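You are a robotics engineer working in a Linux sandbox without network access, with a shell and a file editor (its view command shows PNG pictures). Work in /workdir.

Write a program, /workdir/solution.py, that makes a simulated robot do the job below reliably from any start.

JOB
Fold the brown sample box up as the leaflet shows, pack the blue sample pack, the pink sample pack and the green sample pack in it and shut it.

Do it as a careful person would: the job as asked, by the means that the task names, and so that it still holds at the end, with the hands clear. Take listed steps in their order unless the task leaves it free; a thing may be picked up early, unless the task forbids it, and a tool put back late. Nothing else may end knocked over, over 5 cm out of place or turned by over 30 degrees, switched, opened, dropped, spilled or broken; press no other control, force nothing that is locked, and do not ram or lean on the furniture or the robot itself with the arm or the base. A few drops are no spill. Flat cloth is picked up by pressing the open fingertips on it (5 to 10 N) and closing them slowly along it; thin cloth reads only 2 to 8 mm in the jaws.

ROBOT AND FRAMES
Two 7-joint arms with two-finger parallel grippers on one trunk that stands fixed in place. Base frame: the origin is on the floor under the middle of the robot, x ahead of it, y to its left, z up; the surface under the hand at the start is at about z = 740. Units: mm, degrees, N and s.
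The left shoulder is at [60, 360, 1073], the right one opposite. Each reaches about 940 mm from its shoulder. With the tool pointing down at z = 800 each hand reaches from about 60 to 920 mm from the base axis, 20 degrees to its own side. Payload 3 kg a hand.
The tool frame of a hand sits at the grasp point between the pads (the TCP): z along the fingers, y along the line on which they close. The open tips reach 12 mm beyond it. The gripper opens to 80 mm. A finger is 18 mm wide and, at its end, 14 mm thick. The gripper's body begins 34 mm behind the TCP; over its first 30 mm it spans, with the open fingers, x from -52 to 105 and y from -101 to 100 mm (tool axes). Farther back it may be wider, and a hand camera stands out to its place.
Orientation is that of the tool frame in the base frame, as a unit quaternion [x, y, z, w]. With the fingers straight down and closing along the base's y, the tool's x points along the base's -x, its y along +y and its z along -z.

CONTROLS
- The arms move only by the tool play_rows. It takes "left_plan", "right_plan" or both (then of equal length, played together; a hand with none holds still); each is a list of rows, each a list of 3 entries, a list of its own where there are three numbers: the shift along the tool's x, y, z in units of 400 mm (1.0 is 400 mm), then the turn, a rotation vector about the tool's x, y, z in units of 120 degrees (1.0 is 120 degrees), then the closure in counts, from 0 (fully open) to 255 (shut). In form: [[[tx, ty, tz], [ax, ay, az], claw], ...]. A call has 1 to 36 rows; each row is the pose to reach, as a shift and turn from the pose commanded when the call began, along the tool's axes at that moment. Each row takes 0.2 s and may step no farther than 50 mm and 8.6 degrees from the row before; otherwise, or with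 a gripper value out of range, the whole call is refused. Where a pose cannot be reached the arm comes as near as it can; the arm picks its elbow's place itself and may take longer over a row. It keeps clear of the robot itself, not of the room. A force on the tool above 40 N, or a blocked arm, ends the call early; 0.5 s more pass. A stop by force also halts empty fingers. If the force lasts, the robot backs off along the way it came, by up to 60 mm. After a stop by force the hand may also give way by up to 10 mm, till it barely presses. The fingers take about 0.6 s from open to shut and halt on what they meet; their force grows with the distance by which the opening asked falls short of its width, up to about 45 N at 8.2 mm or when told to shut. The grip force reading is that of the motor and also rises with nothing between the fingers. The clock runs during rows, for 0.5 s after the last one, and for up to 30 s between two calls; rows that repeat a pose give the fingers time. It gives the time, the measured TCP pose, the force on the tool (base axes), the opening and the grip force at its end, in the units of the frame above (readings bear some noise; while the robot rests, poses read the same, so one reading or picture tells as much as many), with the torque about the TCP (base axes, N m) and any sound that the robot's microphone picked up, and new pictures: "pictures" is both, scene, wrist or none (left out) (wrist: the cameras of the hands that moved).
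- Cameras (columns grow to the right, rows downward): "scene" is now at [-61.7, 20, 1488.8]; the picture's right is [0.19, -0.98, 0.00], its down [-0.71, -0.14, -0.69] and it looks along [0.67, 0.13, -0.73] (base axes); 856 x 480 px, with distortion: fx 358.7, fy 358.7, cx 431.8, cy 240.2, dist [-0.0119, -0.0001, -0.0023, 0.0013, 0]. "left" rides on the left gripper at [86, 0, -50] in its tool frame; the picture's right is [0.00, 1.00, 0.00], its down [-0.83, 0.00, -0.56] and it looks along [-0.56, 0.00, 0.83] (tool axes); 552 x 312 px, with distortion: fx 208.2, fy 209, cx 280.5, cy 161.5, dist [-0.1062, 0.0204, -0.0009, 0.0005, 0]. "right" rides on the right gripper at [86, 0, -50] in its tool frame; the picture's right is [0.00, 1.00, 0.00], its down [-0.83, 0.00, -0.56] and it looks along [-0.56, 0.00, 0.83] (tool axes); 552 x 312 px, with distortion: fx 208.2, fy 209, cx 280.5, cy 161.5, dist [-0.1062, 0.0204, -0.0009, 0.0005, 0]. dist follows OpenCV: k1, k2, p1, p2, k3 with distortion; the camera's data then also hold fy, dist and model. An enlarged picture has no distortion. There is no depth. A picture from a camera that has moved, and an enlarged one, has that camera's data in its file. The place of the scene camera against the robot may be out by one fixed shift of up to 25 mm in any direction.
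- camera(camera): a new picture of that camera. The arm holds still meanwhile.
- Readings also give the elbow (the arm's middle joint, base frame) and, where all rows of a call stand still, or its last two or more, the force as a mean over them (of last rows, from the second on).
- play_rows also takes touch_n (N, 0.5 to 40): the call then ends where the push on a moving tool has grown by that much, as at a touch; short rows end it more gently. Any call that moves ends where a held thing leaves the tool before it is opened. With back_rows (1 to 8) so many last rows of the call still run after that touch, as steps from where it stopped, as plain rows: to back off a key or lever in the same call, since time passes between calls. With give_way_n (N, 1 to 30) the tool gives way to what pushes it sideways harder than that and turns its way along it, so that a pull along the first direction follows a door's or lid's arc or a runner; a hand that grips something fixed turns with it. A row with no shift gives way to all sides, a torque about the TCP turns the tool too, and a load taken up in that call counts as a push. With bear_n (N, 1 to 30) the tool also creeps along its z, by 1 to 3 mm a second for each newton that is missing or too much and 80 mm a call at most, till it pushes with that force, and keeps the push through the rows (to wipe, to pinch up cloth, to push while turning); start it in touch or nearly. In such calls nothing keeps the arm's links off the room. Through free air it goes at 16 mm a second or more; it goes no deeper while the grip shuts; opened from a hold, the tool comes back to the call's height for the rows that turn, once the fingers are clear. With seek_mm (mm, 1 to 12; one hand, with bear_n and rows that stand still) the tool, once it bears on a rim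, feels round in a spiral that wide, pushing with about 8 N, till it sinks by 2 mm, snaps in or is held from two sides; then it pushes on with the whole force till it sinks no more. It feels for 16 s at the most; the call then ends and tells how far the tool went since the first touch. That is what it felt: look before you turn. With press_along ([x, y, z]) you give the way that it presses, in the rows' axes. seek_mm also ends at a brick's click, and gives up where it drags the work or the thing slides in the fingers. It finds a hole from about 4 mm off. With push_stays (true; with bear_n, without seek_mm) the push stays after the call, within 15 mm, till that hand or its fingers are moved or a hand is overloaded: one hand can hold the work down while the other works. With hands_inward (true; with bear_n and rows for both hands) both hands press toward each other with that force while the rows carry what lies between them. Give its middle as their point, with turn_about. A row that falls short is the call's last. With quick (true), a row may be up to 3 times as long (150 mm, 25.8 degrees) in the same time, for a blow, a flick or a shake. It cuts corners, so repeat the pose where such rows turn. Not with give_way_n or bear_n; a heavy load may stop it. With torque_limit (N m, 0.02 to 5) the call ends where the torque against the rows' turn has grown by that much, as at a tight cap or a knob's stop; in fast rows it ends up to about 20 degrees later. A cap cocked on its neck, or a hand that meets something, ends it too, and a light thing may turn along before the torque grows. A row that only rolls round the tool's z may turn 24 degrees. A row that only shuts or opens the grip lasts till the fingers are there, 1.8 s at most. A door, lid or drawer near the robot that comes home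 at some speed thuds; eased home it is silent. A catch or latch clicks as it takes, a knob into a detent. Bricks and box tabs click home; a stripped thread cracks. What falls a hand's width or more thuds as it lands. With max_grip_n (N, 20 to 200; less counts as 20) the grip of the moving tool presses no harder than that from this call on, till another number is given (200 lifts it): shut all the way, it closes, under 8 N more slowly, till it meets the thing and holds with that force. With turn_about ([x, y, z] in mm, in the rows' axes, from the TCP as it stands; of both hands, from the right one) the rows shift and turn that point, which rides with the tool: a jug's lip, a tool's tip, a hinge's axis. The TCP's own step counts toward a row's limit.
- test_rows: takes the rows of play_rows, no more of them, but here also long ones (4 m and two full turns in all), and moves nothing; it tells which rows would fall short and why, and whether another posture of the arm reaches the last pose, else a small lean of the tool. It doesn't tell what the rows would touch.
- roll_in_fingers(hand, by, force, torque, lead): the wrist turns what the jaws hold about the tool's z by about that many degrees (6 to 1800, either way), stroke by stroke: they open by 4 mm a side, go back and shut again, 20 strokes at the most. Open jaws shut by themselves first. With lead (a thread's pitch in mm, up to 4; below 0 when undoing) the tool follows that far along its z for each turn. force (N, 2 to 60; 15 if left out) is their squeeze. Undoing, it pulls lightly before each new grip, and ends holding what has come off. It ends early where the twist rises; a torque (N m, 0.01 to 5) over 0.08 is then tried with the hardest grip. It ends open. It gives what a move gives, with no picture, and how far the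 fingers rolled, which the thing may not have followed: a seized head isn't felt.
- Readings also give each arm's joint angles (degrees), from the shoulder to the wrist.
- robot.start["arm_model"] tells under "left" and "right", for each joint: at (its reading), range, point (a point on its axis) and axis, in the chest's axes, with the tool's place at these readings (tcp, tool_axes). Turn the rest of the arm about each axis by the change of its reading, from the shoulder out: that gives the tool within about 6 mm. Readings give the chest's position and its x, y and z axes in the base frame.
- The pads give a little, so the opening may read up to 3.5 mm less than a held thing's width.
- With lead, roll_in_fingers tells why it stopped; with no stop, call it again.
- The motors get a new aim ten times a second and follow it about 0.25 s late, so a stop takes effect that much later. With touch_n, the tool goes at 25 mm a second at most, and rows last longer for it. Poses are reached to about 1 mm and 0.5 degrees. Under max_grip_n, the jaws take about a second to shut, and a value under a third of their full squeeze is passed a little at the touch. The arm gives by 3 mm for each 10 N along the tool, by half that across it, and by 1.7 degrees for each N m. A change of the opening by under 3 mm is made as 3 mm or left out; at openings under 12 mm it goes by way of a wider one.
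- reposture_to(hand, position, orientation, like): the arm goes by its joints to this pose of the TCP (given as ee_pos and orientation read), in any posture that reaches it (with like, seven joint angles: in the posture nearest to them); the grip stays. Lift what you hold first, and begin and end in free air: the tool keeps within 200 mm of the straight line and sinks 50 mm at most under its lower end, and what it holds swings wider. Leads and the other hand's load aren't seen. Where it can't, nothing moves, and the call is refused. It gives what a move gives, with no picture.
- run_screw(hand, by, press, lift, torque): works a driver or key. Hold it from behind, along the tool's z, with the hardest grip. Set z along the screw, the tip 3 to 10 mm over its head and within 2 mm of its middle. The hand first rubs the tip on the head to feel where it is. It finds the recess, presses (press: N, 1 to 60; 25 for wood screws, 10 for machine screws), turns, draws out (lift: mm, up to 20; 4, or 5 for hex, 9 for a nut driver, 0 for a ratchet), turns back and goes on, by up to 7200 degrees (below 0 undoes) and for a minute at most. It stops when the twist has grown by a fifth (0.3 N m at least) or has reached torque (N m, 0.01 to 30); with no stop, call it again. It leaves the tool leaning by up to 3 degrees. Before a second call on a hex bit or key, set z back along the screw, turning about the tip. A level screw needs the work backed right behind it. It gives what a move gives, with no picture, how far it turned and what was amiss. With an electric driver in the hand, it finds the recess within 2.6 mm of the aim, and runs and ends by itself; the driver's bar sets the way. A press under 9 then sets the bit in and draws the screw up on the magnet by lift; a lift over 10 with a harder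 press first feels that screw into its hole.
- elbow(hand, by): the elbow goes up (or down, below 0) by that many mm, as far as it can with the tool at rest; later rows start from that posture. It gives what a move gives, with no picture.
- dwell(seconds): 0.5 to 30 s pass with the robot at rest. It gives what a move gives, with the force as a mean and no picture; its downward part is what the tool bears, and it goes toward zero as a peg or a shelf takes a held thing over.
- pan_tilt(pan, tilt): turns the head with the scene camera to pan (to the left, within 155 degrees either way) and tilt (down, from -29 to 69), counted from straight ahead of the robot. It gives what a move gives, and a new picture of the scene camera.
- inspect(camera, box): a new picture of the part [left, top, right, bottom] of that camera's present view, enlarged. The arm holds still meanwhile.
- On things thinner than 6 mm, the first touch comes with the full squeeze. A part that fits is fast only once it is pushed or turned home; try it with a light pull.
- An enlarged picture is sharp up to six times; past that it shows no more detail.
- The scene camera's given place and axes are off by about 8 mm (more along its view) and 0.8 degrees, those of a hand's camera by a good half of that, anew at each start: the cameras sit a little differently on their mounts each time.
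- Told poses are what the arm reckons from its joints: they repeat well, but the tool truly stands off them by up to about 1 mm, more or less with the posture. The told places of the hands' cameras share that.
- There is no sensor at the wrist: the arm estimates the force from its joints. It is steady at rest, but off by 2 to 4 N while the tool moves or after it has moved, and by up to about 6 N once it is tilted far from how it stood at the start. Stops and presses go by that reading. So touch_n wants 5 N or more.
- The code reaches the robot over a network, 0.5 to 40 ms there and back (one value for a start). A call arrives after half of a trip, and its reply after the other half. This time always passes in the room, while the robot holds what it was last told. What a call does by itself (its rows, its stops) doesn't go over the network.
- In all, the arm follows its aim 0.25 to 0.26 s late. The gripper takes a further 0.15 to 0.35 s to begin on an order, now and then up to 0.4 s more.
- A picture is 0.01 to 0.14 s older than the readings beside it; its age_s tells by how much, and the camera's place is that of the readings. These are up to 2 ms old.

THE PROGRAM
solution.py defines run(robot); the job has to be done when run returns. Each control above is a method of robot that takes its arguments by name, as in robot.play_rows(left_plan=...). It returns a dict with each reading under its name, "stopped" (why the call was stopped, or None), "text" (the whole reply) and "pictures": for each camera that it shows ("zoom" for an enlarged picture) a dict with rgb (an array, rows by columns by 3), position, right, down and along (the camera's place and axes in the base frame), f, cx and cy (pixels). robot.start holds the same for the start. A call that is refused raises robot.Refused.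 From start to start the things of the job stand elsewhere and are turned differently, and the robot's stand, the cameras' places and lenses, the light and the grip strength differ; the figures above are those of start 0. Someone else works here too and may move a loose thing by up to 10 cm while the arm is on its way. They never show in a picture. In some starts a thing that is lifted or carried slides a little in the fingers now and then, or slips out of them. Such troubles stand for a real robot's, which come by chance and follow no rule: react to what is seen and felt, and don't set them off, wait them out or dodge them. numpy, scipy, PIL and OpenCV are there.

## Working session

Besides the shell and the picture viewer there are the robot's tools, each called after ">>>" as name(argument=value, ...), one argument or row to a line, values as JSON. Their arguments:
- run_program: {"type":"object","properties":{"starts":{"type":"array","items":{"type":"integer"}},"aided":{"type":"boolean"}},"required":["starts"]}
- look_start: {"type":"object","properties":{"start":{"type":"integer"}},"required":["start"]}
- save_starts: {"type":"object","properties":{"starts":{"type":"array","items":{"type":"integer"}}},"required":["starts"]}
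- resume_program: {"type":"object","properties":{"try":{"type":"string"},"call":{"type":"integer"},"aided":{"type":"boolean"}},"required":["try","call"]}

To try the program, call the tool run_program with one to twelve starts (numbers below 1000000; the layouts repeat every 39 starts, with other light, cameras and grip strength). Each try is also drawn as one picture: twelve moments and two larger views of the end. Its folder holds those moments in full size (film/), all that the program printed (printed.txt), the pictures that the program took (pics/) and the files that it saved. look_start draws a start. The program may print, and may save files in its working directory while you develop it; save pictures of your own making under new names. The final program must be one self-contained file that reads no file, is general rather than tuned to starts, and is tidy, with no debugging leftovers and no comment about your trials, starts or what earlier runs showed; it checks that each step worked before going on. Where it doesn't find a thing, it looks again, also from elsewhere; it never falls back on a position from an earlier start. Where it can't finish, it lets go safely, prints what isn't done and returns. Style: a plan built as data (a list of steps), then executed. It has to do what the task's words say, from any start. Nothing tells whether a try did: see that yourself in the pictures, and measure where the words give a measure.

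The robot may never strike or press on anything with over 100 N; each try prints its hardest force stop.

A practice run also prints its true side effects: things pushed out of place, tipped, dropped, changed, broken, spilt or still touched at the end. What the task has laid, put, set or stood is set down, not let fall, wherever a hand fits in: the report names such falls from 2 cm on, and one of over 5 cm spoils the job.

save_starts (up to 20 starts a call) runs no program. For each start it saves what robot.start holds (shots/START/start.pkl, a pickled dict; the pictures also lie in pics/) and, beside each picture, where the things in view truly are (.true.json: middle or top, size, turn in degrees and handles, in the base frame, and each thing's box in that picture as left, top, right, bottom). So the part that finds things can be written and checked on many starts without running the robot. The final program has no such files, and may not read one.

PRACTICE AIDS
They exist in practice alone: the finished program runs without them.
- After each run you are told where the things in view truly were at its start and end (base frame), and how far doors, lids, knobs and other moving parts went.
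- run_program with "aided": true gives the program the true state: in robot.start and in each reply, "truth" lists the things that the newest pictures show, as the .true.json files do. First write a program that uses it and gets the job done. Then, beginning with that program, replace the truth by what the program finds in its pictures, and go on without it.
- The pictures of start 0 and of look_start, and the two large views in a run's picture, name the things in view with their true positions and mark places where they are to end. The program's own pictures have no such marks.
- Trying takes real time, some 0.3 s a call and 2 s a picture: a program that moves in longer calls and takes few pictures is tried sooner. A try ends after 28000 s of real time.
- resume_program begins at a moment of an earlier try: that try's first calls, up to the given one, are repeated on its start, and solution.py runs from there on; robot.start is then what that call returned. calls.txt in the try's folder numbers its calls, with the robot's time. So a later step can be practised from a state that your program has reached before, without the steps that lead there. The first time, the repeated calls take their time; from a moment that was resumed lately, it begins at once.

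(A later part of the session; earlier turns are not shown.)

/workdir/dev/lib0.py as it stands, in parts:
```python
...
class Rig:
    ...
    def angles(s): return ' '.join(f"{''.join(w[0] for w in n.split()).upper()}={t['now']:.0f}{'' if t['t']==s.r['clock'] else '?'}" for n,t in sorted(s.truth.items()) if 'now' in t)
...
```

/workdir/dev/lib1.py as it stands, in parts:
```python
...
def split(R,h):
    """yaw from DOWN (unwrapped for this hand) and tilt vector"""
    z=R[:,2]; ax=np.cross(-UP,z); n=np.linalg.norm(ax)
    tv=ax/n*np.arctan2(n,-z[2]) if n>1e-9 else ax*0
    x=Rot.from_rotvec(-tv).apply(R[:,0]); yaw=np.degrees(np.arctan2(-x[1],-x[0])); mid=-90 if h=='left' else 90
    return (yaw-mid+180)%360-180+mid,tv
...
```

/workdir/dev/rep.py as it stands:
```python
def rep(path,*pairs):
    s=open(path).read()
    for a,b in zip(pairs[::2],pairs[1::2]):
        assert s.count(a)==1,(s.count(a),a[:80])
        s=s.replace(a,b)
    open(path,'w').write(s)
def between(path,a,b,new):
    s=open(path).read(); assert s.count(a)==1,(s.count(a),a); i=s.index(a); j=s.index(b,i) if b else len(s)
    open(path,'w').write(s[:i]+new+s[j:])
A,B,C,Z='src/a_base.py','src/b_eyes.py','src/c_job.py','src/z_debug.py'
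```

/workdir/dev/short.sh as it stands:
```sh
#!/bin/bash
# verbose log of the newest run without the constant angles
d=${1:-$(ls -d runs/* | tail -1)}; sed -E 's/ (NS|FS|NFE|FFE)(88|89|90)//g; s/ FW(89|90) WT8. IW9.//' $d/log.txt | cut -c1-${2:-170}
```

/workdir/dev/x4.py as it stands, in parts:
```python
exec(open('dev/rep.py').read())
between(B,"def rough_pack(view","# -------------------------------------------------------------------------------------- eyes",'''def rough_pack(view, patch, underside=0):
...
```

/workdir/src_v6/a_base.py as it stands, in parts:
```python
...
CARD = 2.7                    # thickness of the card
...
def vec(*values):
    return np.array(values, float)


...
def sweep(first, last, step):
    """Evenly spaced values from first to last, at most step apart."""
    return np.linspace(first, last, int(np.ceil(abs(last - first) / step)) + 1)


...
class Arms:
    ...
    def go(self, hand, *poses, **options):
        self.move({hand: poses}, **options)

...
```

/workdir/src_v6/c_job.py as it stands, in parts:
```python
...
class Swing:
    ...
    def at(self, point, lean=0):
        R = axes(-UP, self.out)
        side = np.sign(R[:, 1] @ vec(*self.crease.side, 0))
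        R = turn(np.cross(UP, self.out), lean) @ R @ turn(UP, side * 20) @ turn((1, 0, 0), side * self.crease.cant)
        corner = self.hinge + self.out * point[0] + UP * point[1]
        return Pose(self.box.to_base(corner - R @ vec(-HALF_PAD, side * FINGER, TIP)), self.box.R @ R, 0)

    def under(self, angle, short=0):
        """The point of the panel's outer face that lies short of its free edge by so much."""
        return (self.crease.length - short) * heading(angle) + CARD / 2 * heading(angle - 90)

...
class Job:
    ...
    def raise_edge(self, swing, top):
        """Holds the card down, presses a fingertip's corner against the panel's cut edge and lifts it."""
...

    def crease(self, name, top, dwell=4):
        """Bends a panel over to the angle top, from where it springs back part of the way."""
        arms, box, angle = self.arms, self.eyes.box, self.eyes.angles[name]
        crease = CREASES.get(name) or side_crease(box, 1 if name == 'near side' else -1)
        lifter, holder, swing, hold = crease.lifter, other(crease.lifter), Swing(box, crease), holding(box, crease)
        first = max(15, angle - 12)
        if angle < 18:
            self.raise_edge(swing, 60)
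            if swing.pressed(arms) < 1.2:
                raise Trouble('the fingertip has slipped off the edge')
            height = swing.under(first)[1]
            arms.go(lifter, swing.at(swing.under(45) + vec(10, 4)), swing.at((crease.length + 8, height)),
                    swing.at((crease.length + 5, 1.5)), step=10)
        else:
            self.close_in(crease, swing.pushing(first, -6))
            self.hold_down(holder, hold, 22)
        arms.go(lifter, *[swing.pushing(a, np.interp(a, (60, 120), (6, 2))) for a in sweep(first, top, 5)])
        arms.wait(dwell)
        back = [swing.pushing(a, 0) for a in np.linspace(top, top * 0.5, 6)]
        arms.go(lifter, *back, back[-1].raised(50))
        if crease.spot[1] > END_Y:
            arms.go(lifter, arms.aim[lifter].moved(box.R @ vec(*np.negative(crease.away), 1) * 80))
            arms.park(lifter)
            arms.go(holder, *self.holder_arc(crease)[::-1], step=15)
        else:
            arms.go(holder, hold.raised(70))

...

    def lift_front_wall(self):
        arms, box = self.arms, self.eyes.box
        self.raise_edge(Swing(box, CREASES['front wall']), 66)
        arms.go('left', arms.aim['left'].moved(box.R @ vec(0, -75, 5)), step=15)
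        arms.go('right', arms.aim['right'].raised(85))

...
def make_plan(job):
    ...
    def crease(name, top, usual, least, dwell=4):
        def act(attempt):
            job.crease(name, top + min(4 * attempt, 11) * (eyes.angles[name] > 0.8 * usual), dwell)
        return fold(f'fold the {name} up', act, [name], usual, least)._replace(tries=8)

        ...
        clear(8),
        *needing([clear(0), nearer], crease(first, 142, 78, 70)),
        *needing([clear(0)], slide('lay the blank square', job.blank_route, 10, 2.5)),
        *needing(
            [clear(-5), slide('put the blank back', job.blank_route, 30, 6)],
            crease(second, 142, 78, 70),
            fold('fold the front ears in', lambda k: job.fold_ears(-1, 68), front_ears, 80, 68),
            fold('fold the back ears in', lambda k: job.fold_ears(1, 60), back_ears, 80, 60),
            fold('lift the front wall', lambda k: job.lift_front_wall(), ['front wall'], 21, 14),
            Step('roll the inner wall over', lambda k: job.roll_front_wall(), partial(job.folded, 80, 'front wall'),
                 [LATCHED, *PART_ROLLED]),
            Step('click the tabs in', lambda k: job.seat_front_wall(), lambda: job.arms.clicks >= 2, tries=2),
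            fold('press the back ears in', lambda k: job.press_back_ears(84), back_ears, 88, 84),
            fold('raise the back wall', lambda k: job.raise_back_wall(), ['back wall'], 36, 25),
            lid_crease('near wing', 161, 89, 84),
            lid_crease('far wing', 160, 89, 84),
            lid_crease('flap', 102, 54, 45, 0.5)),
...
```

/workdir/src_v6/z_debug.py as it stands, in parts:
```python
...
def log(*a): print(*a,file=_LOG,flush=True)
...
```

>>> resume_program(
  try="101_start46",
  call=207,
  aided=true,
)

```text
start 46: the program ran to its end; ended at 440 s after 45 calls; force stops 0; side effects: none; picture: runs/102_start46/film.png
truly, at the start (base frame, mm): brown sample box middle [592.0, -219.0, 741.0], turned -173.0 degrees; blue sample pack middle [627.0, 65.0, 749.0], turned -139.0 degrees; brown sample box inside top [592.0, -221.0, 743.0], turned -173.0 degrees; pink sample pack middle [573.0, 228.0, 749.0], turned -76.0 degrees; green sample pack middle [776.0, 153.0, 749.0], turned 135.0 degrees; brown sample box right back ear middle [491.0, -338.0, 741.0], turned to 0.0 degrees (shut 90.0, open 0.0); brown sample box back wall middle [605.0, -324.0, 741.0], turned to -0.0 degrees (shut 90.0, open 0.0); brown sample box right side middle [477.0, -234.0, 741.0], turned to 0.0 degrees (shut 90.0, open 0.0); brown sample box right lid wing middle [514.0, -440.0, 741.0], turned to 0.0 degrees (shut 90.0, open 0.0); brown sample box lid middle [618.0, -424.0, 741.0], turned to 0.0 degrees (shut 90.0, open 0.0); brown sample box left back ear middle [720.0, -309.0, 741.0], turned to 0.0 degrees (shut 90.0, open 0.0); brown sample box right front ear middle [463.0, -128.0, 741.0], turned to -0.0 degrees (shut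 90.0, open 0.0); brown sample box front wall middle [578.0, -114.0, 741.0], turned to -0.0 degrees (shut 90.0, open 0.0); brown sample box left side middle [706.0, -204.0, 741.0], turned to 0.0 degrees (shut 90.0, open 0.0); brown sample box left lid wing middle [723.0, -413.0, 741.0], turned to 0.0 degrees (shut 90.0, open 0.0); brown sample box lid flap middle [631.0, -519.0, 741.0], turned to 0.0 degrees (shut 90.0, open 0.0)
truly, at the end (base frame, mm): brown sample box middle [573.0, -54.0, 784.0], turned 179.0 degrees; blue sample pack middle [678.0, 216.0, 749.0], turned -90.0 degrees; brown sample box inside top [573.0, -56.0, 784.0], turned 179.0 degrees; pink sample pack middle [573.0, 228.0, 749.0], turned -76.0 degrees; green sample pack middle [776.0, 153.0, 749.0], turned 135.0 degrees; brown sample box lid flap middle [569.0, -344.0, 742.0], turned to 1.4 degrees (shut 90.0, open 0.0); brown sample box right lid wing middle [465.0, -250.0, 742.0], turned to 0.0 degrees (shut 90.0, open 0.0); brown sample box lid middle [570.0, -248.0, 742.0], turned to -0.2 degrees (shut 90.0, open 0.0); brown sample box left lid wing middle [676.0, -253.0, 742.0], turned to 0.2 degrees (shut 90.0, open 0.0); brown sample box right back ear middle [507.0, -134.0, 763.0], turned to 86.8 degrees (shut 90.0, open 0.0); brown sample box back wall middle [572.0, -148.0, 742.0], turned to 31.2 degrees (shut 90.0, open 0.0); brown sample box left back ear middle [637.0, -135.0, 763.0], turned to 87.2 degrees (shut 90.0, open 0.0)
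truly, parts that move: brown sample box right back ear turns from 90 (shut) to 0 (open) degrees: 0 at the start, -9.3 to 164 on the way, 86.8 at the end; brown sample box back wall turns from 90 (shut) to 0 (open) degrees: -0 at the start, -0.8 to 36 on the way, 31.2 at the end; brown sample box right side turns from 90 (shut) to 0 (open) degrees: 0 at the start, 0 to 139 on the way, 89.2 at the end; brown sample box right lid wing turns from 90 (shut) to 0 (open) degrees: 0 at the start, 0 to 13.5 on the way, 0 at the end; brown sample box lid turns from 90 (shut) to 0 (open) degrees: 0 at the start, -0.8 to 11.2 on the way, -0.2 at the end; brown sample box left back ear turns from 90 (shut) to 0 (open) degrees: 0 at the start, -7.9 to 166.2 on the way, 87.2 at the end; brown sample box right front ear turns from 90 (shut) to 0 (open) degrees: -0 at the start, -9.3 to 136.7 on the way, 89.6 at the end; brown sample box front wall turns from 90 (shut) to 0 (open) degrees: -0 at the start, -0.6 to 90.8 on the way, 89.4 at the end
fold the near wing up: the fingertip has slipped off the edge
Not done: fold the near wing up; fold the far wing up; fold the flap up; set the tray down; set the tray well on the table; pack the blue pack; pack the pink pack; make room for the green pack; pack the green pack; leave room for the wings; shut the lid
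```

```bash
cd /workdir && dev/short.sh runs/102_start46 | sed -E 's/ NBE.. FBE..//; s/w0.0 g2.//g' | head -40
```

```text
edge 438 left 352 station 570 -40 box(571,-41,180) BW36  b(-107,-257,9,-90) p(-2,-269,9,-76) g(-205,-194,9,-45) err(0.4,1.0,0.0) 
4 t387 fold the near wing up 
      5 R[-45.1 182.9 178.1] f[-0.9 0.2 0.6]  box(571,-41,180) WT86 IW94 BW36
      7 R[-45.2 261.8 23.4] f[-2.0 0.2 0.1]  box(571,-53,180,t31) WT86 IW94 BW31
      8 L[144.4 216.7 18.9] f[3.4 1.3 2.9]  box(571,-53,180,t31) WT86 IW94 BW31
      9 L[104.9 217.5 19.7] f[1.5 0.5 2.3]  box(571,-53,180,t31) WT86 IW94 BW31
      10 L[104.9 217.4 17.5] f[2.7 -1.0 5.8]  box(571,-53,180,t31) WT86 IW94 BW31
      11 L[104.5 216.6 33.8] f[1.0 0.1 1.4]  box(571,-53,180,t31) WT86 IW94 BW31
      12 L[145.0 216.9 34.5] f[0.7 0.0 2.2]  box(571,-53,180,t31) WT86 IW94 BW31
      13 L[144.5 218.0 21.0] f[1.0 1.6 2.8]  box(571,-53,180,t31) WT86 IW94 BW31
      14 L[145.2 217.7 15.9] f[1.4 1.3 1.9]  R[-45.1 261.6 17.0] f[3.2 2.0 13.5]  box(571,-53,180,t31) WT86 IW94 BW31
      15 R[-45.2 261.7 16.0] f[5.0 2.4 20.0]  box(571,-53,180,t31) WT86 IW94 BW31
      16 R[-45.2 261.7 15.7] f[5.8 2.5 22.5]  box(571,-53,180,t31) WT86 IW94 BW31
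      17 L[138.9 217.7 15.3] f[9.7 -2.1 3.1]  box(571,-53,180,t31) WT86 IW94 BW31
      18 L[138.8 217.7 17.2] f[7.0 -0.6 0.5]  box(571,-53,180,t31) WT86 IW94 NW3 BW31
      19 L[138.5 217.8 19.8] f[7.5 0.0 -0.9]  box(572,-53,180,t31) WT86 IW94 NW6 BW31
      20 L[138.3 217.6 21.0] f[6.3 -0.2 -0.9]  box(572,-53,180,t31) WT85 IW94 NW8 BW31
      21 L[137.7 217.3 23.0] f[5.6 0.4 -1.3]  box(572,-53,180,t31) WT85 IW94 NW11 BW31
      22 L[137.2 217.2 24.5] f[6.2 -0.4 -2.0]  box(573,-53,180,t31) WT85 IW94 NW13 BW31
      23 L[136.6 216.9 26.2] f[6.3 1.7 -1.9]  box(573,-53,179,t31) WT85 IW94 NW14 BW31
      24 L[132.7 217.0 30.3] f[2.0 1.6 1.3]  box(573,-53,179,t31) WT85 IW94 BW31
      25 L[131.7 218.0 31.9] f[1.4 0.4 2.5]  box(573,-53,179,t31) WT85 IW94 BW31
      26 L[130.3 217.1 33.1] f[1.8 1.5 1.6]  box(573,-53,179,t31) WT85 IW94 BW31
      27 L[129.5 217.0 34.6] f[1.3 1.6 1.1]  box(573,-53,179,t31) WT85 IW94 BW31
      28 L[128.3 217.4 36.1] f[1.4 2.3 1.9]  box(573,-53,179,t31) WT85 IW94 BW31
      29 L[127.7 217.3 37.3] f[0.5 2.0 1.7]  box(573,-53,179,t31) WT85 IW94 BW31
      30 L[126.8 217.2 38.5] f[0.8 1.6 -0.1]  box(573,-53,179,t31) WT85 IW94 BW31
      31 L[125.1 217.3 40.0] f[1.0 0.7 0.5]  box(573,-53,179,t31) WT85 IW94 BW31
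      32 L[124.6 217.1 41.3] f[0.7 0.6 0.8]  box(573,-53,179,t31) WT85 IW94 BW31
      33 L[123.0 217.0 42.5] f[2.8 0.2 1.6]  box(573,-53,179,t31) WT85 IW94 BW31
      34 L[122.0 217.4 43.6] f[1.6 -0.6 1.8]  box(573,-53,179,t31) WT85 IW94 BW31
      35 L[120.5 217.5 44.6] f[2.0 0.4 2.7]  box(573,-53,179,t31) WT85 IW94 BW31
      36 L[119.6 217.5 46.1] f[-0.2 -0.1 1.6]  box(573,-53,179,t31) WT85 IW94 BW31
      37 L[117.8 217.5 46.3] f[1.2 0.8 1.0]  box(573,-53,179,t31) WT85 IW94 BW31
   TROUBLE the fingertip has slipped off the edge
      38 L[113.4 205.9 105.6] f[2.5 -1.4 0.9]  box(573,-53,179,t31) WT85 IW94 BW31
      39 R[-45.0 278.8 63.9] f[-0.9 0.3 -1.0]  box(573,-54,179,t31) WT85 IW94 BW31
      40 L[101.3 -540.1 190.2] f[1.2 1.0 1.9]  box(573,-54,179,t31) WT85 IW94 BW31
      41 R[101.9 460.3 189.6] f[-0.3 -0.7 -0.3]  box(573,-54,179,t31) WT85 IW94 BW31
    FAILED box(573,-54,179,t31) WT85 IW94 BW31  err(0.2,1.2,0.4) 
```

```bash
cd /workdir && cat > dev/e6.py <<'E'
import sys,glob,re,collections
T=collections.defaultdict(lambda:collections.Counter())
for d in sorted(glob.glob('/workdir/runs/*')):
    b=d.split('/')[-1][:3]
    if b<sys.argv[1] or len(glob.glob(f'/workdir/runs/{b}_*'))<4: continue
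    try: L=open(d+'/log.txt').read().split('\n')
    except: continue
    k=None
    for l in L:
        if re.match(r'\d+ t\d+',l):
            k=next((k for k in ('near side','far side','lift the front','near wing','far wing','flap') if k in l),None)
            first='#' not in l
            if k and first: T[b][k]+=1
            if k and '#2' in l: T[b][k+'2']+=1
            if k and '#3' in l: T[b][k+'3']+=1
        elif 'slipped' in l and k and first: T[b][k+'s']+=1
for b,c in T.items(): print(b,' | '.join(f"{k} {c[k]} s{c[k+'s']} r{c[k+'2']},{c[k+'3']}" for k in ('near side','far side','lift the front','near wing','far wing','flap')))
E
python3 dev/e6.py 060; diff <(sed -n '/def raise_edge/,/def crease/p' src_v5/c_job.py) <(sed -n '/def raise_edge/,/def crease/p' src/c_job.py);  diff <(sed -n '/def raise_edge/,/def crease/p' src_v4/c_job.py) <(sed -n '/def raise_edge/,/def crease/p' src_v5/c_job.py); python3 dev/e5.py 101 'near side' '[LR]\[(\S+) (\S+) (\S+)\] f\[(\S+) (\S+) (\S+)\] w0.0 g\d+ box' | cut -c1-250
```

```text
069 near side 4 s0 r1,1 | far side 4 s0 r0,0 | lift the front 4 s0 r0,0 | near wing 4 s0 r1,1 | far wing 3 s0 r0,0 | flap 3 s0 r1,0
070 near side 12 s0 r2,0 | far side 11 s0 r0,0 | lift the front 11 s0 r1,0 | near wing 11 s0 r4,3 | far wing 9 s0 r1,1 | flap 9 s0 r1,0
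071 near side 12 s0 r2,1 | far side 12 s1 r1,0 | lift the front 12 s0 r0,0 | near wing 12 s0 r0,0 | far wing 12 s1 r1,0 | flap 12 s0 r3,0
077 near side 11 s0 r2,0 | far side 11 s0 r0,0 | lift the front 11 s0 r0,0 | near wing 11 s1 r1,0 | far wing 11 s0 r0,0 | flap 11 s0 r0,0
081 near side 12 s0 r0,0 | far side 12 s0 r0,0 | lift the front 12 s0 r0,0 | near wing 12 s0 r0,0 | far wing 12 s0 r0,0 | flap 12 s0 r0,0
091 near side 12 s0 r1,0 | far side 12 s2 r2,0 | lift the front 12 s0 r0,0 | near wing 11 s0 r0,0 | far wing 11 s4 r4,2 | flap 11 s0 r0,0
101 near side 12 s2 r2,0 | far side 12 s0 r0,0 | lift the front 12 s0 r1,0 | near wing 12 s3 r3,1 | far wing 11 s0 r0,0 | flap 11 s0 r0,0
27c27
<         for bite in (6, 8.5, 11, 13.5):
---
>         for bite in range(4, 15, 2):
29c29
<             if swing.pressed(arms) > 4:
---
>             if swing.pressed(arms) > 3.6:
34c34,36
<         arms.go(lifter, *[swing.at(swing.under(a, 7) + vec(0, low + CARD / 2 + min(a / 3, 2))) for a in sweep(3, top, 3)])
---
>         # Until the crease has given way, a harder press would let the fingertip ride over the edge.
>         arms.go(lifter, *[swing.at(swing.under(a, np.interp(a, (18, 33), (4.8, 7))) + vec(0, low + CARD / 2 + min(a / 3, 2)))
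>                           for a in sweep(3, top, 3)])
1c1
<     def raise_edge(self, swing, holder, hold, top):
---
>     def raise_edge(self, swing, top):
8c8
<         lifter, start = crease.lifter, crease.length + 6
---
>         lifter, holder, hold, start = crease.lifter, other(crease.lifter), holding(swing.box, crease), crease.length + 6
10,11c10,11
<         self.approach({holder: hold.raised(6), lifter: swing.at((start, 4))})
<         free, arms.holder = arms.force(holder), holder
---
>         self.close_in(crease, swing.at((start, 4)))
>         free = arms.force(holder)
start40 1 edge 534 ('727', '-223', '174') -35.1,16.9(4,3,10) -35.3,16.1(7,4,17) -35.4,15.9(7,4,19) -35.5,15.7(8,4,21) 152.9,14.5(4,0,3) 148.6,14.5(4,-2,3) 148.1,14.4(7,-0,4) 147.4,14.5(9,-2,5) 146.5,14.5(12,-2,6) 124.3,53.3(11,-2,5)* NS55
start41 1 edge 442 ('622', '-61', '176') -35.4,16.9(-0,2,11) -35.5,16.3(2,3,18) -35.5,16.1(2,3,19) -35.5,15.9(3,3,22) 153.1,15.0(2,-0,0) 151.3,15.0(9,-2,2) 150.5,15.0(11,-2,3) 128.3,53.4(10,-2,4)* NS55
start44 1 edge 438 ('666', '-47', '197') 159.5,14.6(0,2,3) -35.0,16.3(4,-7,19) -35.1,15.9(4,-8,22) -35.2,15.9(5,-8,23) 154.2,14.7(2,2,3) 150.8,14.7(4,3,4) 150.3,14.7(7,2,5) 125.7,52.0(-1,1,-2)* 
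start44 2 edge 438 ('666', '-45', '198') 158.5,14.9(1,3,5) -35.2,16.6(1,-2,19) -35.2,16.3(2,-3,22) 151.9,14.8(0,2,3) 150.6,14.8(6,4,3) 149.8,14.9(10,5,5) 127.2,53.2(9,3,4)* NS54
start45 1 edge 386 ('572', '-347', '216') 158.1,14.5(4,-1,8) -35.6,18.4(0,-4,14) -35.6,18.1(0,-5,17) -35.6,18.0(0,-5,19) 152.1,14.6(4,-0,2) 149.6,14.6(9,1,1) 149.3,14.6(13,-1,5) 148.5,14.4(18,1,6) 125.9,53.6(11,1,7)* NS56
start46 1 edge 438 ('592', '-219', '187') 118.5,18.4(-1,1,-0) 118.2,16.8(1,2,8) 158.1,18.1(-2,1,0) 158.4,14.7(-1,1,2) -35.7,16.5(5,-5,19) -35.8,16.1(6,-6,23) -35.6,15.9(6,-7,25) 151.4,14.8(9,3,5) 150.5,14.8(12,2,6) 128.2,53.3(10,3,7)* NS55
start47 1 edge 390 ('630', '-261', '188') 157.9,15.2(1,-0,10) -34.9,18.8(5,-1,17) -34.8,18.6(6,-2,20) -34.8,18.5(6,-2,20) -34.9,18.4(7,-2,22) 152.6,15.3(2,-1,2) 150.3,15.2(5,1,4) 149.0,15.1(9,1,6) 147.1,15.1(10,1,5) 146.2,15.4(14,1,6) 123.5,53.9(10,1
start48 1 edge 390 ('560', '-22', '169') -34.8,17.1(2,4,18) -34.8,16.6(3,5,22) -34.9,16.4(4,6,25) 152.6,15.0(3,-0,3) 150.0,15.0(9,0,4) 149.6,15.0(11,0,5) 126.6,53.2(9,-1,4)* NS53
start50 1 edge 390 ('646', '-124', '187') 158.4,19.2(-1,0,1) 157.8,14.6(2,3,10) -35.2,16.5(2,-5,17) -35.3,16.1(4,-6,21) -35.4,16.1(4,-6,21) -35.4,16.0(2,-3,22) 152.7,14.8(0,1,4) 150.3,14.9(5,0,5) 149.8,14.9(8,3,6) 127.6,52.7(8,4,7)* NS53
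start51 1 edge 490 ('650', '-188', '200') 157.7,15.0(4,0,5) -35.5,16.4(1,-4,17) -35.5,16.2(2,-5,19) -35.6,15.9(2,-5,21) 152.9,14.6(6,-1,0) 150.7,15.0(13,-0,0) 149.4,14.8(16,2,1) 148.2,14.9(17,1,1) 124.7,55.1(12,1,8)* NS59
start52 1 edge 342 ('579', '-84', '203') 159.3,14.7(3,-0,7) -35.3,16.7(2,-6,20) -35.3,16.4(2,-6,22) 153.2,14.6(3,1,2) 150.4,14.8(7,1,4) 150.0,14.8(11,-0,6) 125.4,52.3(2,-0,-1)* 
start52 2 edge 342 ('578', '-83', '204') 157.8,14.7(3,1,6) -35.6,16.7(1,-2,20) -35.6,16.4(2,-3,22) -35.6,16.2(2,-4,24) 152.6,14.8(4,0,3) 149.8,14.7(8,1,4) 149.4,14.7(12,2,6) 149.0,14.9(16,0,7) 126.0,54.0(13,3,8)* NS57
start53 1 edge 438 ('647', '-249', '210') 158.3,14.7(2,1,3) -35.1,18.0(4,-5,17) -35.2,17.6(3,-4,20) -35.2,17.6(3,-4,21) -35.2,17.5(3,-5,22) 152.6,14.9(-2,-0,-2) 149.6,14.7(1,1,-2) 148.5,14.6(6,1,-1) 147.2,14.6(9,1,0) 146.1,14.6(11,2,0) 122.9,54.5(7,1
start55 1 edge 390 ('552', '-36', '195') 158.3,14.7(1,2,6) -35.0,16.7(2,-5,18) -35.0,16.7(2,-5,19) -35.0,16.5(3,-6,21) 153.6,14.7(6,0,4) 152.4,14.6(12,0,6) 130.1,53.4(10,2,6)* NS55
```

```bash
cd /workdir && for b in 091 101; do python3 dev/e5.py $b 'far wing' 'R\[(\S+) (\S+) (\S+)\] f\[(\S+) (\S+) (\S+)\]' | cut -c1-220 | sed -E 's/edge.*\) -1(4|3)(.\..,1[0-9])/ -1\1\2/'; done; for b in 091 101; do python3 dev/e5.py $b 'far side' '[LR]\[(-1\S+) (\S+) (\S+)\] f\[(\S+) (\S+) (\S+)\]' | sed -E "s/edge [0-9]+ \('([0-9]+)'[^)]*\)/\1/"| cut -c1-200; done
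```

```text
start40 1  -138.2,16.2(-15,1,-1) -116.4,44.7(-0,2,-1)* NW91
start40 2  -137.8,16.1(-18,3,-2) -116.0,45.5(-0,1,-1)* NW91
start42 1  -137.1,15.8(-15,1,2) -118.8,47.9(-9,4,5)* FW57
start43 1  -137.7,17.0(-17,1,-0) -119.4,48.5(-8,4,4)* FW58
start44 1  -135.7,15.3(-21,2,-2) -114.0,45.5(-1,1,-1)* NW90
start44 2  -136.2,16.0(-20,2,-1) -114.3,45.8(-2,1,-1)* NW90
start45 1  -137.7,15.2(-17,-0,0) -116.0,44.9(-2,0,1)* NW91
start45 2  -137.4,14.8(-17,1,-0) -118.9,47.1(-10,4,4)* FW57
start46 1  -135.5,16.0(-18,1,0) -114.9,45.1(-1,1,0)* NW91
start46 2  -135.3,16.0(-16,0,-1) -117.2,48.1(-9,1,5)* FW57
start47 1  -136.0,16.4(-19,1,-1) -117.5,49.1(-8,2,3)* FW58
start49 1  -135.1,15.2(-15,-0,-2) -116.2,48.2(-9,3,3)* FW58
start51 1  -134.7,15.5(-14,1,-1) -115.7,48.6(-6,2,4)* FW58
start54 1  -135.3,15.2(-16,2,-2) -117.0,47.8(-10,6,4)* FW57
start59 1  -137.2,16.7(-17,-0,1) -118.4,49.1(-8,2,5)* FW58
start40 1  -138.5,15.3(-14,-1,-1) -120.0,47.7(-8,2,2)* FW59
start41 1  -136.4,14.9(-14,1,-2) -117.5,47.9(-8,2,5)* FW58
start44 1  -136.4,16.0(-15,1,-1) -117.8,48.7(-10,5,4)* FW59
start45 1  -137.2,15.3(-21,4,1) -117.7,48.3(-9,4,5)* FW60
start47 1  -137.6,16.2(-14,-2,-1) -119.3,48.9(-8,-1,6)* FW58
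start48 1  -135.4,16.2(-16,0,1) -116.6,48.8(-10,3,8)* FW59
start50 1  -136.5,15.2(-12,1,2) -117.0,48.8(-11,1,7)* FW59
start51 1  -135.2,15.9(-15,-0,-1) -116.9,48.6(-6,1,4)* FW59
start52 1  -136.6,15.5(-14,0,-1) -118.2,48.3(-8,1,5)* FW58
start53 1  -137.5,15.7(-18,-0,-1) -118.9,48.3(-11,1,4)* FW59
start55 1  -134.8,15.9(-15,2,1) -116.2,48.6(-7,2,7)* FW58
start40 1 615 -158.4,14.7(-1,-0,3) -153.9,15.5(-6,-1,0) -151.5,16.4(-13,1,-0) -129.4,55.4(-6,3,3)* NS78
start41 1 522 -157.6,19.2(-2,1,0) -157.4,14.5(-0,1,4) -151.9,14.4(-2,1,2) -148.9,14.7(-12,-0,-1) -148.1,15.0(-15,1,-0) -125.9,54.8(-8,3,4)* NS78
start42 1 570 -157.6,19.0(1,-1,1) -157.7,14.9(1,-1,5) -151.7,14.6(-2,-1,3) -149.4,15.1(-12,-2,1) -148.4,16.2(-16,-1,0) -125.4,55.7(-8,2,5)* NS78
start43 1 571 -158.2,15.2(1,2,4) -152.7,16.7(-1,-0,0) -150.4,16.9(-12,0,2) -124.4,53.5(-1,0,0)* NS78
start43 2 570 -157.8,15.0(2,3,8) -152.3,15.2(-5,1,2) -150.4,15.5(-15,2,1) -127.8,55.6(-8,5,4)* NS78
start44 1 570 -157.6,14.6(-2,1,1) -151.9,16.3(-1,2,-2) -150.3,15.8(-11,2,0) -124.0,52.1(-1,2,-2)* NS78
start44 2 569 -158.2,18.9(-0,2,-1) -158.2,14.7(0,2,4) -152.1,14.8(-3,1,1) -150.0,15.0(-13,2,-1) -127.6,54.6(-8,4,2)* NS78
start45 1 531 -157.7,19.2(-0,-1,1) -157.7,14.0(1,1,4) -153.3,14.2(-6,-1,1) -150.6,14.8(-14,-1,-1) -128.3,54.7(-10,7,6)* NS80
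start46 1 570 -157.4,14.8(-1,1,4) -151.3,14.7(-2,1,1) -148.9,15.2(-13,0,-1) -147.8,15.9(-16,1,-1) -124.8,55.9(-9,4,3)* NS79
start47 1 566 -158.1,15.4(2,-0,6) -151.8,15.4(-2,-0,2) -149.9,15.4(-11,-1,0) -148.8,15.6(-13,-0,-1) -126.3,56.3(-7,2,6)* NS78
start49 1 570 -157.7,19.1(-1,-0,-1) -157.6,14.7(-2,-0,2) -152.1,14.8(-2,-2,1) -148.9,14.7(-11,-2,-0) -147.8,14.8(-15,-1,-1) -125.6,54.8(-8,2,5)* NS79
start51 1 570 -158.0,14.8(2,-0,3) -151.7,14.7(-2,-0,2) -149.0,15.1(-8,-1,-0) -148.1,15.3(-11,0,-0) -125.9,54.9(-5,5,2)* NS78
start54 1 434 -157.4,15.1(3,2,7) -152.1,14.9(-3,1,1) -148.6,15.2(-6,-0,-0) -147.4,15.0(-10,-1,1) -146.8,15.1(-13,2,1) -124.6,54.9(-8,7,5)* NS79
start59 1 711 -158.2,15.1(-1,0,8) -152.5,14.9(-2,-0,2) -148.4,15.4(-8,-3,5) -147.5,15.2(-12,-4,7) -125.1,53.7(-9,-0,6)* 
start40 1 614 -158.2,14.7(-0,-1,1) -154.0,15.4(-6,-1,-1) -152.4,15.9(-12,1,-1) -129.7,55.4(-8,2,4)* NS78
start41 1 522 -157.7,14.7(-0,0,2) -152.2,14.6(-2,2,2) -149.4,14.6(-7,0,0) -149.0,14.7(-9,0,-1) -148.0,15.0(-13,1,-1) -125.4,55.2(-9,4,4)* NS79
start44 1 570 -158.0,14.7(1,3,3) -151.4,14.5(-2,0,-0) -150.2,14.7(-9,-0,-0) -149.4,14.6(-13,1,-1) -148.6,14.8(-15,2,-2) -126.0,55.0(-10,2,4)* NS78
start45 1 531 -157.5,14.1(0,2,6) -153.4,14.1(-7,-0,1) -151.9,14.4(-13,-1,0) -129.3,54.6(-10,2,5)* NS79
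start46 1 569 -157.7,19.2(-1,0,-1) -157.3,14.9(-1,0,4) -152.2,14.8(-3,1,1) -150.0,14.8(-9,-0,-0) -149.2,14.9(-12,1,-1) -148.3,15.5(-15,2,-1) -125.1,55.9(-9,3,5)* NS80
start47 1 567 -157.9,19.1(1,-2,0) -157.6,15.3(2,0,6) -152.4,15.3(-4,-0,1) -151.1,15.3(-10,-2,0) -150.0,15.6(-13,0,-0) -127.5,56.0(-8,2,6)* NS78
start48 1 570 -157.6,19.0(0,1,0) -157.8,15.3(-1,-0,5) -151.9,15.3(-2,1,1) -150.3,15.4(-9,-1,1) -149.2,15.7(-13,-0,0) -149.0,15.9(-13,-0,0) -126.1,55.9(-9,1,6)* NS78
start50 1 547 -157.7,18.9(-2,-0,3) -157.9,14.7(-0,2,9) -151.9,14.8(-4,-1,5) -150.2,14.9(-11,-2,3) -149.4,14.9(-13,-1,2) -148.9,15.1(-15,-0,2) -126.3,55.2(-10,4,7)* NS78
start51 1 570 -158.1,14.9(2,1,4) -151.3,14.8(-2,0,0) -148.7,15.0(-5,-1,0) -148.1,15.1(-8,-1,-0) -147.5,15.0(-12,0,-1) -125.2,55.1(-7,1,4)* NS79
start52 1 533 -157.6,14.7(4,1,5) -152.2,14.7(-1,0,2) -151.1,15.0(-8,-1,-0) -149.9,14.8(-11,-0,-1) -126.7,55.4(-9,1,8)* NS79
start53 1 570 -157.5,14.5(-1,0,3) -153.5,14.7(-9,-2,-2) -152.5,14.9(-14,1,-2) -129.8,55.3(-9,3,4)* NS79
start55 1 570 -157.5,14.4(-0,1,4) -152.4,14.3(-1,0,2) -149.3,14.6(-3,-0,2) -148.3,14.5(-8,-1,2) -147.3,14.7(-10,-1,2) -146.6,15.0(-13,1,1) -123.9,55.4(-8,3,6)* NS78
```

```bash
cd /workdir && python3 - <<'E'
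exec(open('dev/rep.py').read())
rep(C,"""    def raise_edge(self, swing, top):
""","""    def raise_edge(self, swing, top, attempt):
""","""        # Until the crease has given way, a harder press would let the fingertip ride over the edge.
        arms.go(lifter, *[swing.at(swing.under(a, np.interp(a, (18, 33), (4.8, 7))) + vec(0, low + CARD / 2 + min(a / 3, 2)))
                          for a in sweep(3, top, 3)])
""","""        # Until the crease gives way, too light a press slips and too hard a one rides over the edge.
        # The arm is stiffer when it pulls toward the robot.
        press = (4.8 if (swing.box.R @ swing.out)[0] > 0.5 else 6.8) + (0, 0, 1, -1)[attempt % 4]
        arms.go(lifter, *[swing.at(swing.under(a, np.interp(a, (18, 33), (press, 7)))
                                   + vec(0, low + CARD / 2 + min(a / 3, 2))) for a in sweep(3, top, 3)])
""","""    def crease(self, name, top, dwell=4):
""","""    def crease(self, name, top, dwell, attempt):
""","self.raise_edge(swing, 60)","self.raise_edge(swing, 60, attempt)",
"def lift_front_wall(self):","def lift_front_wall(self, attempt):",
"CREASES['front wall']), 66)","CREASES['front wall']), 66, attempt)",
"lambda k: job.lift_front_wall()","job.lift_front_wall",
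"(eyes.angles[name] > 0.8 * usual), dwell)","(eyes.angles[name] > 0.8 * usual), dwell, attempt)")
E
./mk b_eyes "VERBOSE=('',)"; awk '/lift the front wall *$/{f=1} f{print; n++} n>24{exit}' runs/101_start45/log.txt | sed -E 's/ (NS|FS|NFE|FFE|NBE|FBE)[0-9]+//g; s/w0.0 g2.//g' | cut -c1-150
```

```text
152 t278 lift the front wall 
      153 L[-7.8 -201.9 19.5] f[1.0 0.4 0.3]  R[0.0 34.9 20.2] f[-0.2 0.9 0.7] w0.0 g30 box(526,-47,179)
      155 L[-7.7 -201.7 14.6] f[1.5 -0.6 6.3] w0.0 g30 R[0.3 34.6 14.4] f[2.2 5.7 19.5]  box(526,-47,179)
      156 R[0.4 34.5 14.3] f[3.3 6.9 24.7] w0.0 g30 box(526,-47,179)
      157 L[-7.5 -196.4 14.5] f[1.5 -1.1 3.3]  box(526,-47,179)
      158 L[-7.6 -193.8 14.6] f[2.6 -4.5 4.2] w0.0 g30 box(526,-47,179)
      159 L[-7.6 -193.4 14.6] f[1.4 -8.6 5.4]  box(526,-47,179)
      160 L[-7.8 -193.0 14.7] f[4.7 -13.8 6.7]  box(526,-47,179)
      161 L[-7.9 -131.7 103.2] f[1.1 -0.5 -0.2] w0.0 g30 box(526,-47,179) FW12 WT4
      162 L[-7.2 -205.6 108.6] f[-0.3 1.6 -0.3] w0.0 g30 box(526,-46,179) FW12 WT4
      163 R[0.5 35.4 90.7] f[-0.5 0.6 0.8] w0.0 g30 box(526,-47,179) FW12 WT4
      164 L[56.0 -546.2 189.5] f[-0.8 -0.1 -1.3] w0.0 g30 R[52.3 454.0 190.1] f[0.4 -0.3 1.4]  box(526,-47,179) FW12 WT4
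166 t301 lift the front wall #2 <- box(526,-47,179) FW12 WT4 err(-2.2,0.8,0.8) 
      167 L[-7.6 -201.5 18.8] f[0.9 0.4 0.2] w0.0 g30 R[0.1 35.1 20.2] f[-0.7 1.5 2.4] w0.0 g30 box(526,-47,179) FW12 WT4
      169 L[-7.5 -202.1 14.5] f[1.3 -0.6 4.7] w0.0 g30 R[-0.0 34.7 14.5] f[4.0 4.5 21.2]  box(526,-47,179) FW12 WT4
      170 R[-0.0 34.6 14.4] f[5.1 5.7 26.4]  box(526,-46,179) FW12 WT4
      171 L[-7.3 -196.5 14.4] f[1.8 -2.5 2.5] w0.0 g30 box(526,-46,179) FW12 WT4
      172 L[-7.3 -195.9 14.7] f[4.0 -12.5 4.6] w0.0 g30 box(526,-46,179) FW9 WT8
      173 L[-7.4 -134.6 103.7] f[0.3 -2.8 1.3]  box(527,-46,179) FW56 WT15 IW7
      174 L[-6.9 -209.4 108.4] f[0.8 0.1 0.5] w0.0 g30 box(527,-46,179) FW22 WT6
      175 R[-0.2 35.3 90.3] f[-0.8 -2.2 -0.5] w0.0 g30 box(527,-46,179) FW22 WT6
      176 L[56.0 -546.2 190.2] f[1.0 0.4 -1.0]  R[52.0 454.3 190.0] f[-0.4 -0.7 1.6] w0.0 g30 box(527,-46,179) FW22 WT6
    ok box(527,-46,179) FW22 WT6  err(-3.2,0.1,0.8) 
178 t322 roll the inner wall over 
      179 L[-44.4 -224.5 91.5] f[-0.3 0.5 1.9] w44.1 g0 R[93.7 52.8 76.5] f[-0.9 0.1 0.6] w30.0 g0 box(527,-46,179) FW22 WT6
```

>>> run_program(
  starts=[46,56,58,61,63,65,68,70,72,73,74,75],
  aided=true,
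)

```text
start 46: the program ran to its end; ended at 799 s after 435 calls; force stops 0; side effects: none; picture: runs/103_start46/film.png
truly, at the start (base frame, mm): brown sample box middle [592.0, -219.0, 741.0], turned -173.0 degrees; blue sample pack middle [627.0, 65.0, 749.0], turned -139.0 degrees; brown sample box inside top [592.0, -221.0, 743.0], turned -173.0 degrees; pink sample pack middle [573.0, 228.0, 749.0], turned -76.0 degrees; green sample pack middle [776.0, 153.0, 749.0], turned 135.0 degrees; brown sample box right back ear middle [491.0, -338.0, 741.0], turned to 0.0 degrees (shut 90.0, open 0.0); brown sample box back wall middle [605.0, -324.0, 741.0], turned to -0.0 degrees (shut 90.0, open 0.0); brown sample box right side middle [477.0, -234.0, 741.0], turned to 0.0 degrees (shut 90.0, open 0.0); brown sample box right lid wing middle [514.0, -440.0, 741.0], turned to 0.0 degrees (shut 90.0, open 0.0); brown sample box lid middle [618.0, -424.0, 741.0], turned to 0.0 degrees (shut 90.0, open 0.0); brown sample box left back ear middle [720.0, -309.0, 741.0], turned to 0.0 degrees (shut 90.0, open 0.0); brown sample box right front ear middle [463.0, -128.0, 741.0], turned to -0.0 degrees (shut 90.0, open 0.0); brown sample box front wall middle [578.0, -114.0, 741.0], turned to -0.0 degrees (shut 90.0, open 0.0); brown sample box left side middle [706.0, -204.0, 741.0], turned to 0.0 degrees (shut 90.0, open 0.0); brown sample box left lid wing middle [723.0, -413.0, 741.0], turned to 0.0 degrees (shut 90.0, open 0.0); brown sample box lid flap middle [631.0, -519.0, 741.0], turned to 0.0 degrees (shut 90.0, open 0.0)
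truly, at the end (base frame, mm): brown sample box middle [577.0, -41.0, 741.0], turned 179.0 degrees; blue sample pack middle [626.0, -45.0, 752.0], turned -92.0 degrees; pink sample pack middle [586.0, -44.0, 752.0], turned -92.0 degrees; green sample pack middle [537.0, -43.0, 752.0], turned 89.0 degrees; brown sample box right back ear middle [511.0, -118.0, 766.0], turned to 89.7 degrees (shut 90.0, open 0.0); brown sample box back wall middle [575.0, -124.0, 766.0], turned to 87.6 degrees (shut 90.0, open 0.0); brown sample box left back ear middle [640.0, -121.0, 766.0], turned to 89.6 degrees (shut 90.0, open 0.0)
truly, parts that move: brown sample box right back ear turns from 90 (shut) to 0 (open) degrees: 0 at the start, -6.7 to 165 on the way, 89.7 at the end; brown sample box back wall turns from 90 (shut) to 0 (open) degrees: -0 at the start, -0.3 to 90.5 on the way, 87.6 at the end; brown sample box right side turns from 90 (shut) to 0 (open) degrees: 0 at the start, 0 to 137.8 on the way, 89.6 at the end; brown sample box right lid wing turns from 90 (shut) to 0 (open) degrees: 0 at the start, 0 to 157.4 on the way, 90.3 at the end; brown sample box lid turns from 90 (shut) to 0 (open) degrees: 0 at the start, -1.1 to 94.9 on the way, 94.9 at the end; brown sample box left back ear turns from 90 (shut) to 0 (open) degrees: 0 at the start, -7.2 to 166.3 on the way, 89.6 at the end; brown sample box right front ear turns from 90 (shut) to 0 (open) degrees: -0 at the start, -6.8 to 137.1 on the way, 89.6 at the end; brown sample box front wall turns from 90 (shut) to 0 (open) degrees: -0 at the start, -0 to 90.8 on the way, 89.4 at the end
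clear the packs off the work place: the blue pack is not in the fingers
clear the packs off the work place: the blue pack is not in the fingers
fold the near side up: the fingertip has slipped off the edge

start 56: the program ran to its end; ended at 753 s after 388 calls; force stops 1, the hardest at 40 N; side effects: none; picture: runs/103_start56/film.png
truly, at the start (base frame, mm): brown sample box middle [671.0, -124.0, 741.0], turned 168.0 degrees; blue sample pack middle [536.0, 157.0, 749.0], turned -141.0 degrees; brown sample box inside top [670.0, -126.0, 743.0], turned 168.0 degrees; pink sample pack middle [648.0, 268.0, 749.0], turned -115.0 degrees; green sample pack middle [759.0, 234.0, 749.0], turned 143.0 degrees; brown sample box back wall middle [648.0, -227.0, 741.0], turned to -0.0 degrees (shut 90.0, open 0.0); brown sample box right back ear middle [535.0, -202.0, 741.0], turned to 0.0 degrees (shut 90.0, open 0.0); brown sample box lid middle [626.0, -326.0, 741.0], turned to 0.0 degrees (shut 90.0, open 0.0); brown sample box right lid wing middle [523.0, -306.0, 741.0], turned to 0.0 degrees (shut 90.0, open 0.0); brown sample box right side middle [558.0, -99.0, 741.0], turned to 0.0 degrees (shut 90.0, open 0.0); brown sample box left back ear middle [761.0, -252.0, 741.0], turned to 0.0 degrees (shut 90.0, open 0.0); brown sample box left lid wing middle [729.0, -351.0, 741.0], turned to 0.0 degrees (shut 90.0, open 0.0); brown sample box left side middle [784.0, -149.0, 741.0], turned to 0.0 degrees (shut 90.0, open 0.0); brown sample box lid flap middle [606.0, -419.0, 741.0], turned to 0.0 degrees (shut 90.0, open 0.0); brown sample box right front ear middle [581.0, 6.0, 741.0], turned to -0.0 degrees (shut 90.0, open 0.0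); brown sample box front wall middle [693.0, -21.0, 741.0], turned to -0.0 degrees (shut 90.0, open 0.0)
truly, at the end (base frame, mm): brown sample box middle [580.0, -39.0, 741.0], turned 177.0 degrees; blue sample pack middle [630.0, -44.0, 752.0], turned -94.0 degrees; pink sample pack middle [590.0, -42.0, 752.0], turned -94.0 degrees; green sample pack middle [541.0, -37.0, 752.0], turned 86.0 degrees; brown sample box right back ear middle [511.0, -114.0, 766.0], turned to 89.7 degrees (shut 90.0, open 0.0); brown sample box back wall middle [575.0, -122.0, 766.0], turned to 87.6 degrees (shut 90.0, open 0.0); brown sample box left back ear middle [640.0, -121.0, 766.0], turned to 89.7 degrees (shut 90.0, open 0.0)
truly, parts that move: brown sample box back wall turns from 90 (shut) to 0 (open) degrees: -0 at the start, -0.8 to 90.5 on the way, 87.6 at the end; brown sample box right back ear turns from 90 (shut) to 0 (open) degrees: 0 at the start, -3.8 to 162.4 on the way, 89.7 at the end; brown sample box lid turns from 90 (shut) to 0 (open) degrees: 0 at the start, -1.1 to 94.9 on the way, 94.9 at the end; brown sample box right lid wing turns from 90 (shut) to 0 (open) degrees: 0 at the start, 0 to 157.4 on the way, 90.6 at the end; brown sample box right side turns from 90 (shut) to 0 (open) degrees: 0 at the start, 0 to 136.4 on the way, 89.6 at the end; brown sample box left back ear turns from 90 (shut) to 0 (open) degrees: 0 at the start, -8 to 166.9 on the way, 89.7 at the end; brown sample box left lid wing turns from 90 (shut) to 0 (open) degrees: 0 at the start, 0 to 160.5 on the way, 92.3 at the end; brown sample box left side turns from 90 (shut) to 0 (open) degrees: 0 at the start, 0 to 138.4 on the way, 89.6 at the end
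shut the lid: stopped in row 2 (left hand): the force on the tool passed its limit at 40 N (the readings are from after the stop); the commanded pose is now the measured one

start 58: the program ran to its end; ended at 721 s after 377 calls; force stops 0; side effects: none; picture: runs/103_start58/film.png
truly, at the start (base frame, mm): brown sample box middle [643.0, -33.0, 741.0], turned 156.0 degrees; blue sample pack middle [485.0, 199.0, 749.0], turned -94.0 degrees; brown sample box inside top [642.0, -34.0, 743.0], turned 156.0 degrees; pink sample pack middle [698.0, 290.0, 749.0], turned 44.0 degrees; green sample pack middle [598.0, 258.0, 749.0], turned 84.0 degrees; brown sample box lid middle [561.0, -222.0, 741.0], turned to 0.0 degrees (shut 90.0, open 0.0); brown sample box back wall middle [601.0, -130.0, 741.0], turned to -0.0 degrees (shut 90.0, open 0.0); brown sample box right lid wing middle [463.0, -182.0, 741.0], turned to 0.0 degrees (shut 90.0, open 0.0); brown sample box left lid wing middle [656.0, -267.0, 741.0], turned to 0.0 degrees (shut 90.0, open 0.0); brown sample box right back ear middle [495.0, -83.0, 741.0], turned to 0.0 degrees (shut 90.0, open 0.0); brown sample box left back ear middle [707.0, -175.0, 741.0], turned to 0.0 degrees (shut 90.0, open 0.0); brown sample box lid flap middle [522.0, -310.0, 741.0], turned to 0.0 degrees (shut 90.0, open 0.0); brown sample box right side middle [537.0, 14.0, 741.0], turned to 0.0 degrees (shut 90.0, open 0.0); brown sample box left side middle [749.0, -79.0, 741.0], turned to 0.0 degrees (shut 90.0, open 0.0); brown sample box right front ear middle [580.0, 112.0, 741.0], turned to -0.0 degrees (shut 90.0, open 0.0); brown sample box front wall middle [685.0, 64.0, 741.0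], turned to -0.0 degrees (shut 90.0, open 0.0)
truly, at the end (base frame, mm): brown sample box middle [580.0, -47.0, 741.0], turned 178.0 degrees; blue sample pack middle [631.0, -50.0, 752.0], turned -93.0 degrees; brown sample box inside top [580.0, -49.0, 743.0], turned 178.0 degrees; pink sample pack middle [590.0, -51.0, 752.0], turned 87.0 degrees; green sample pack middle [540.0, -45.0, 752.0], turned 87.0 degrees; brown sample box right back ear middle [513.0, -123.0, 766.0], turned to 89.4 degrees (shut 90.0, open 0.0); brown sample box back wall middle [578.0, -129.0, 766.0], turned to 87.8 degrees (shut 90.0, open 0.0); brown sample box left back ear middle [642.0, -127.0, 766.0], turned to 89.4 degrees (shut 90.0, open 0.0)
truly, parts that move: brown sample box lid turns from 90 (shut) to 0 (open) degrees: 0 at the start, -1.1 to 94.7 on the way, 94.7 at the end; brown sample box back wall turns from 90 (shut) to 0 (open) degrees: -0 at the start, -0.7 to 90.5 on the way, 87.8 at the end; brown sample box right lid wing turns from 90 (shut) to 0 (open) degrees: 0 at the start, 0 to 156.7 on the way, 90.2 at the end; brown sample box left lid wing turns from 90 (shut) to 0 (open) degrees: 0 at the start, 0 to 159 on the way, 91.4 at the end; brown sample box right back ear turns from 90 (shut) to 0 (open) degrees: 0 at the start, -5 to 162.9 on the way, 89.4 at the end; brown sample box left back ear turns from 90 (shut) to 0 (open) degrees: 0 at the start, -6.4 to 167.1 on the way, 89.4 at the end; brown sample box lid flap turns from 90 (shut) to 0 (open) degrees: 0 at the start, 0 to 103.5 on the way, 85.1 at the end; brown sample box right side turns from 90 (shut) to 0 (open) degrees: 0 at the start, 0 to 136.9 on the way, 89.6 at the end

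start 61: the program ran to its end; ended at 839 s after 448 calls; force stops 1, the hardest at 40 N; side effects: none; picture: runs/103_start61/film.png
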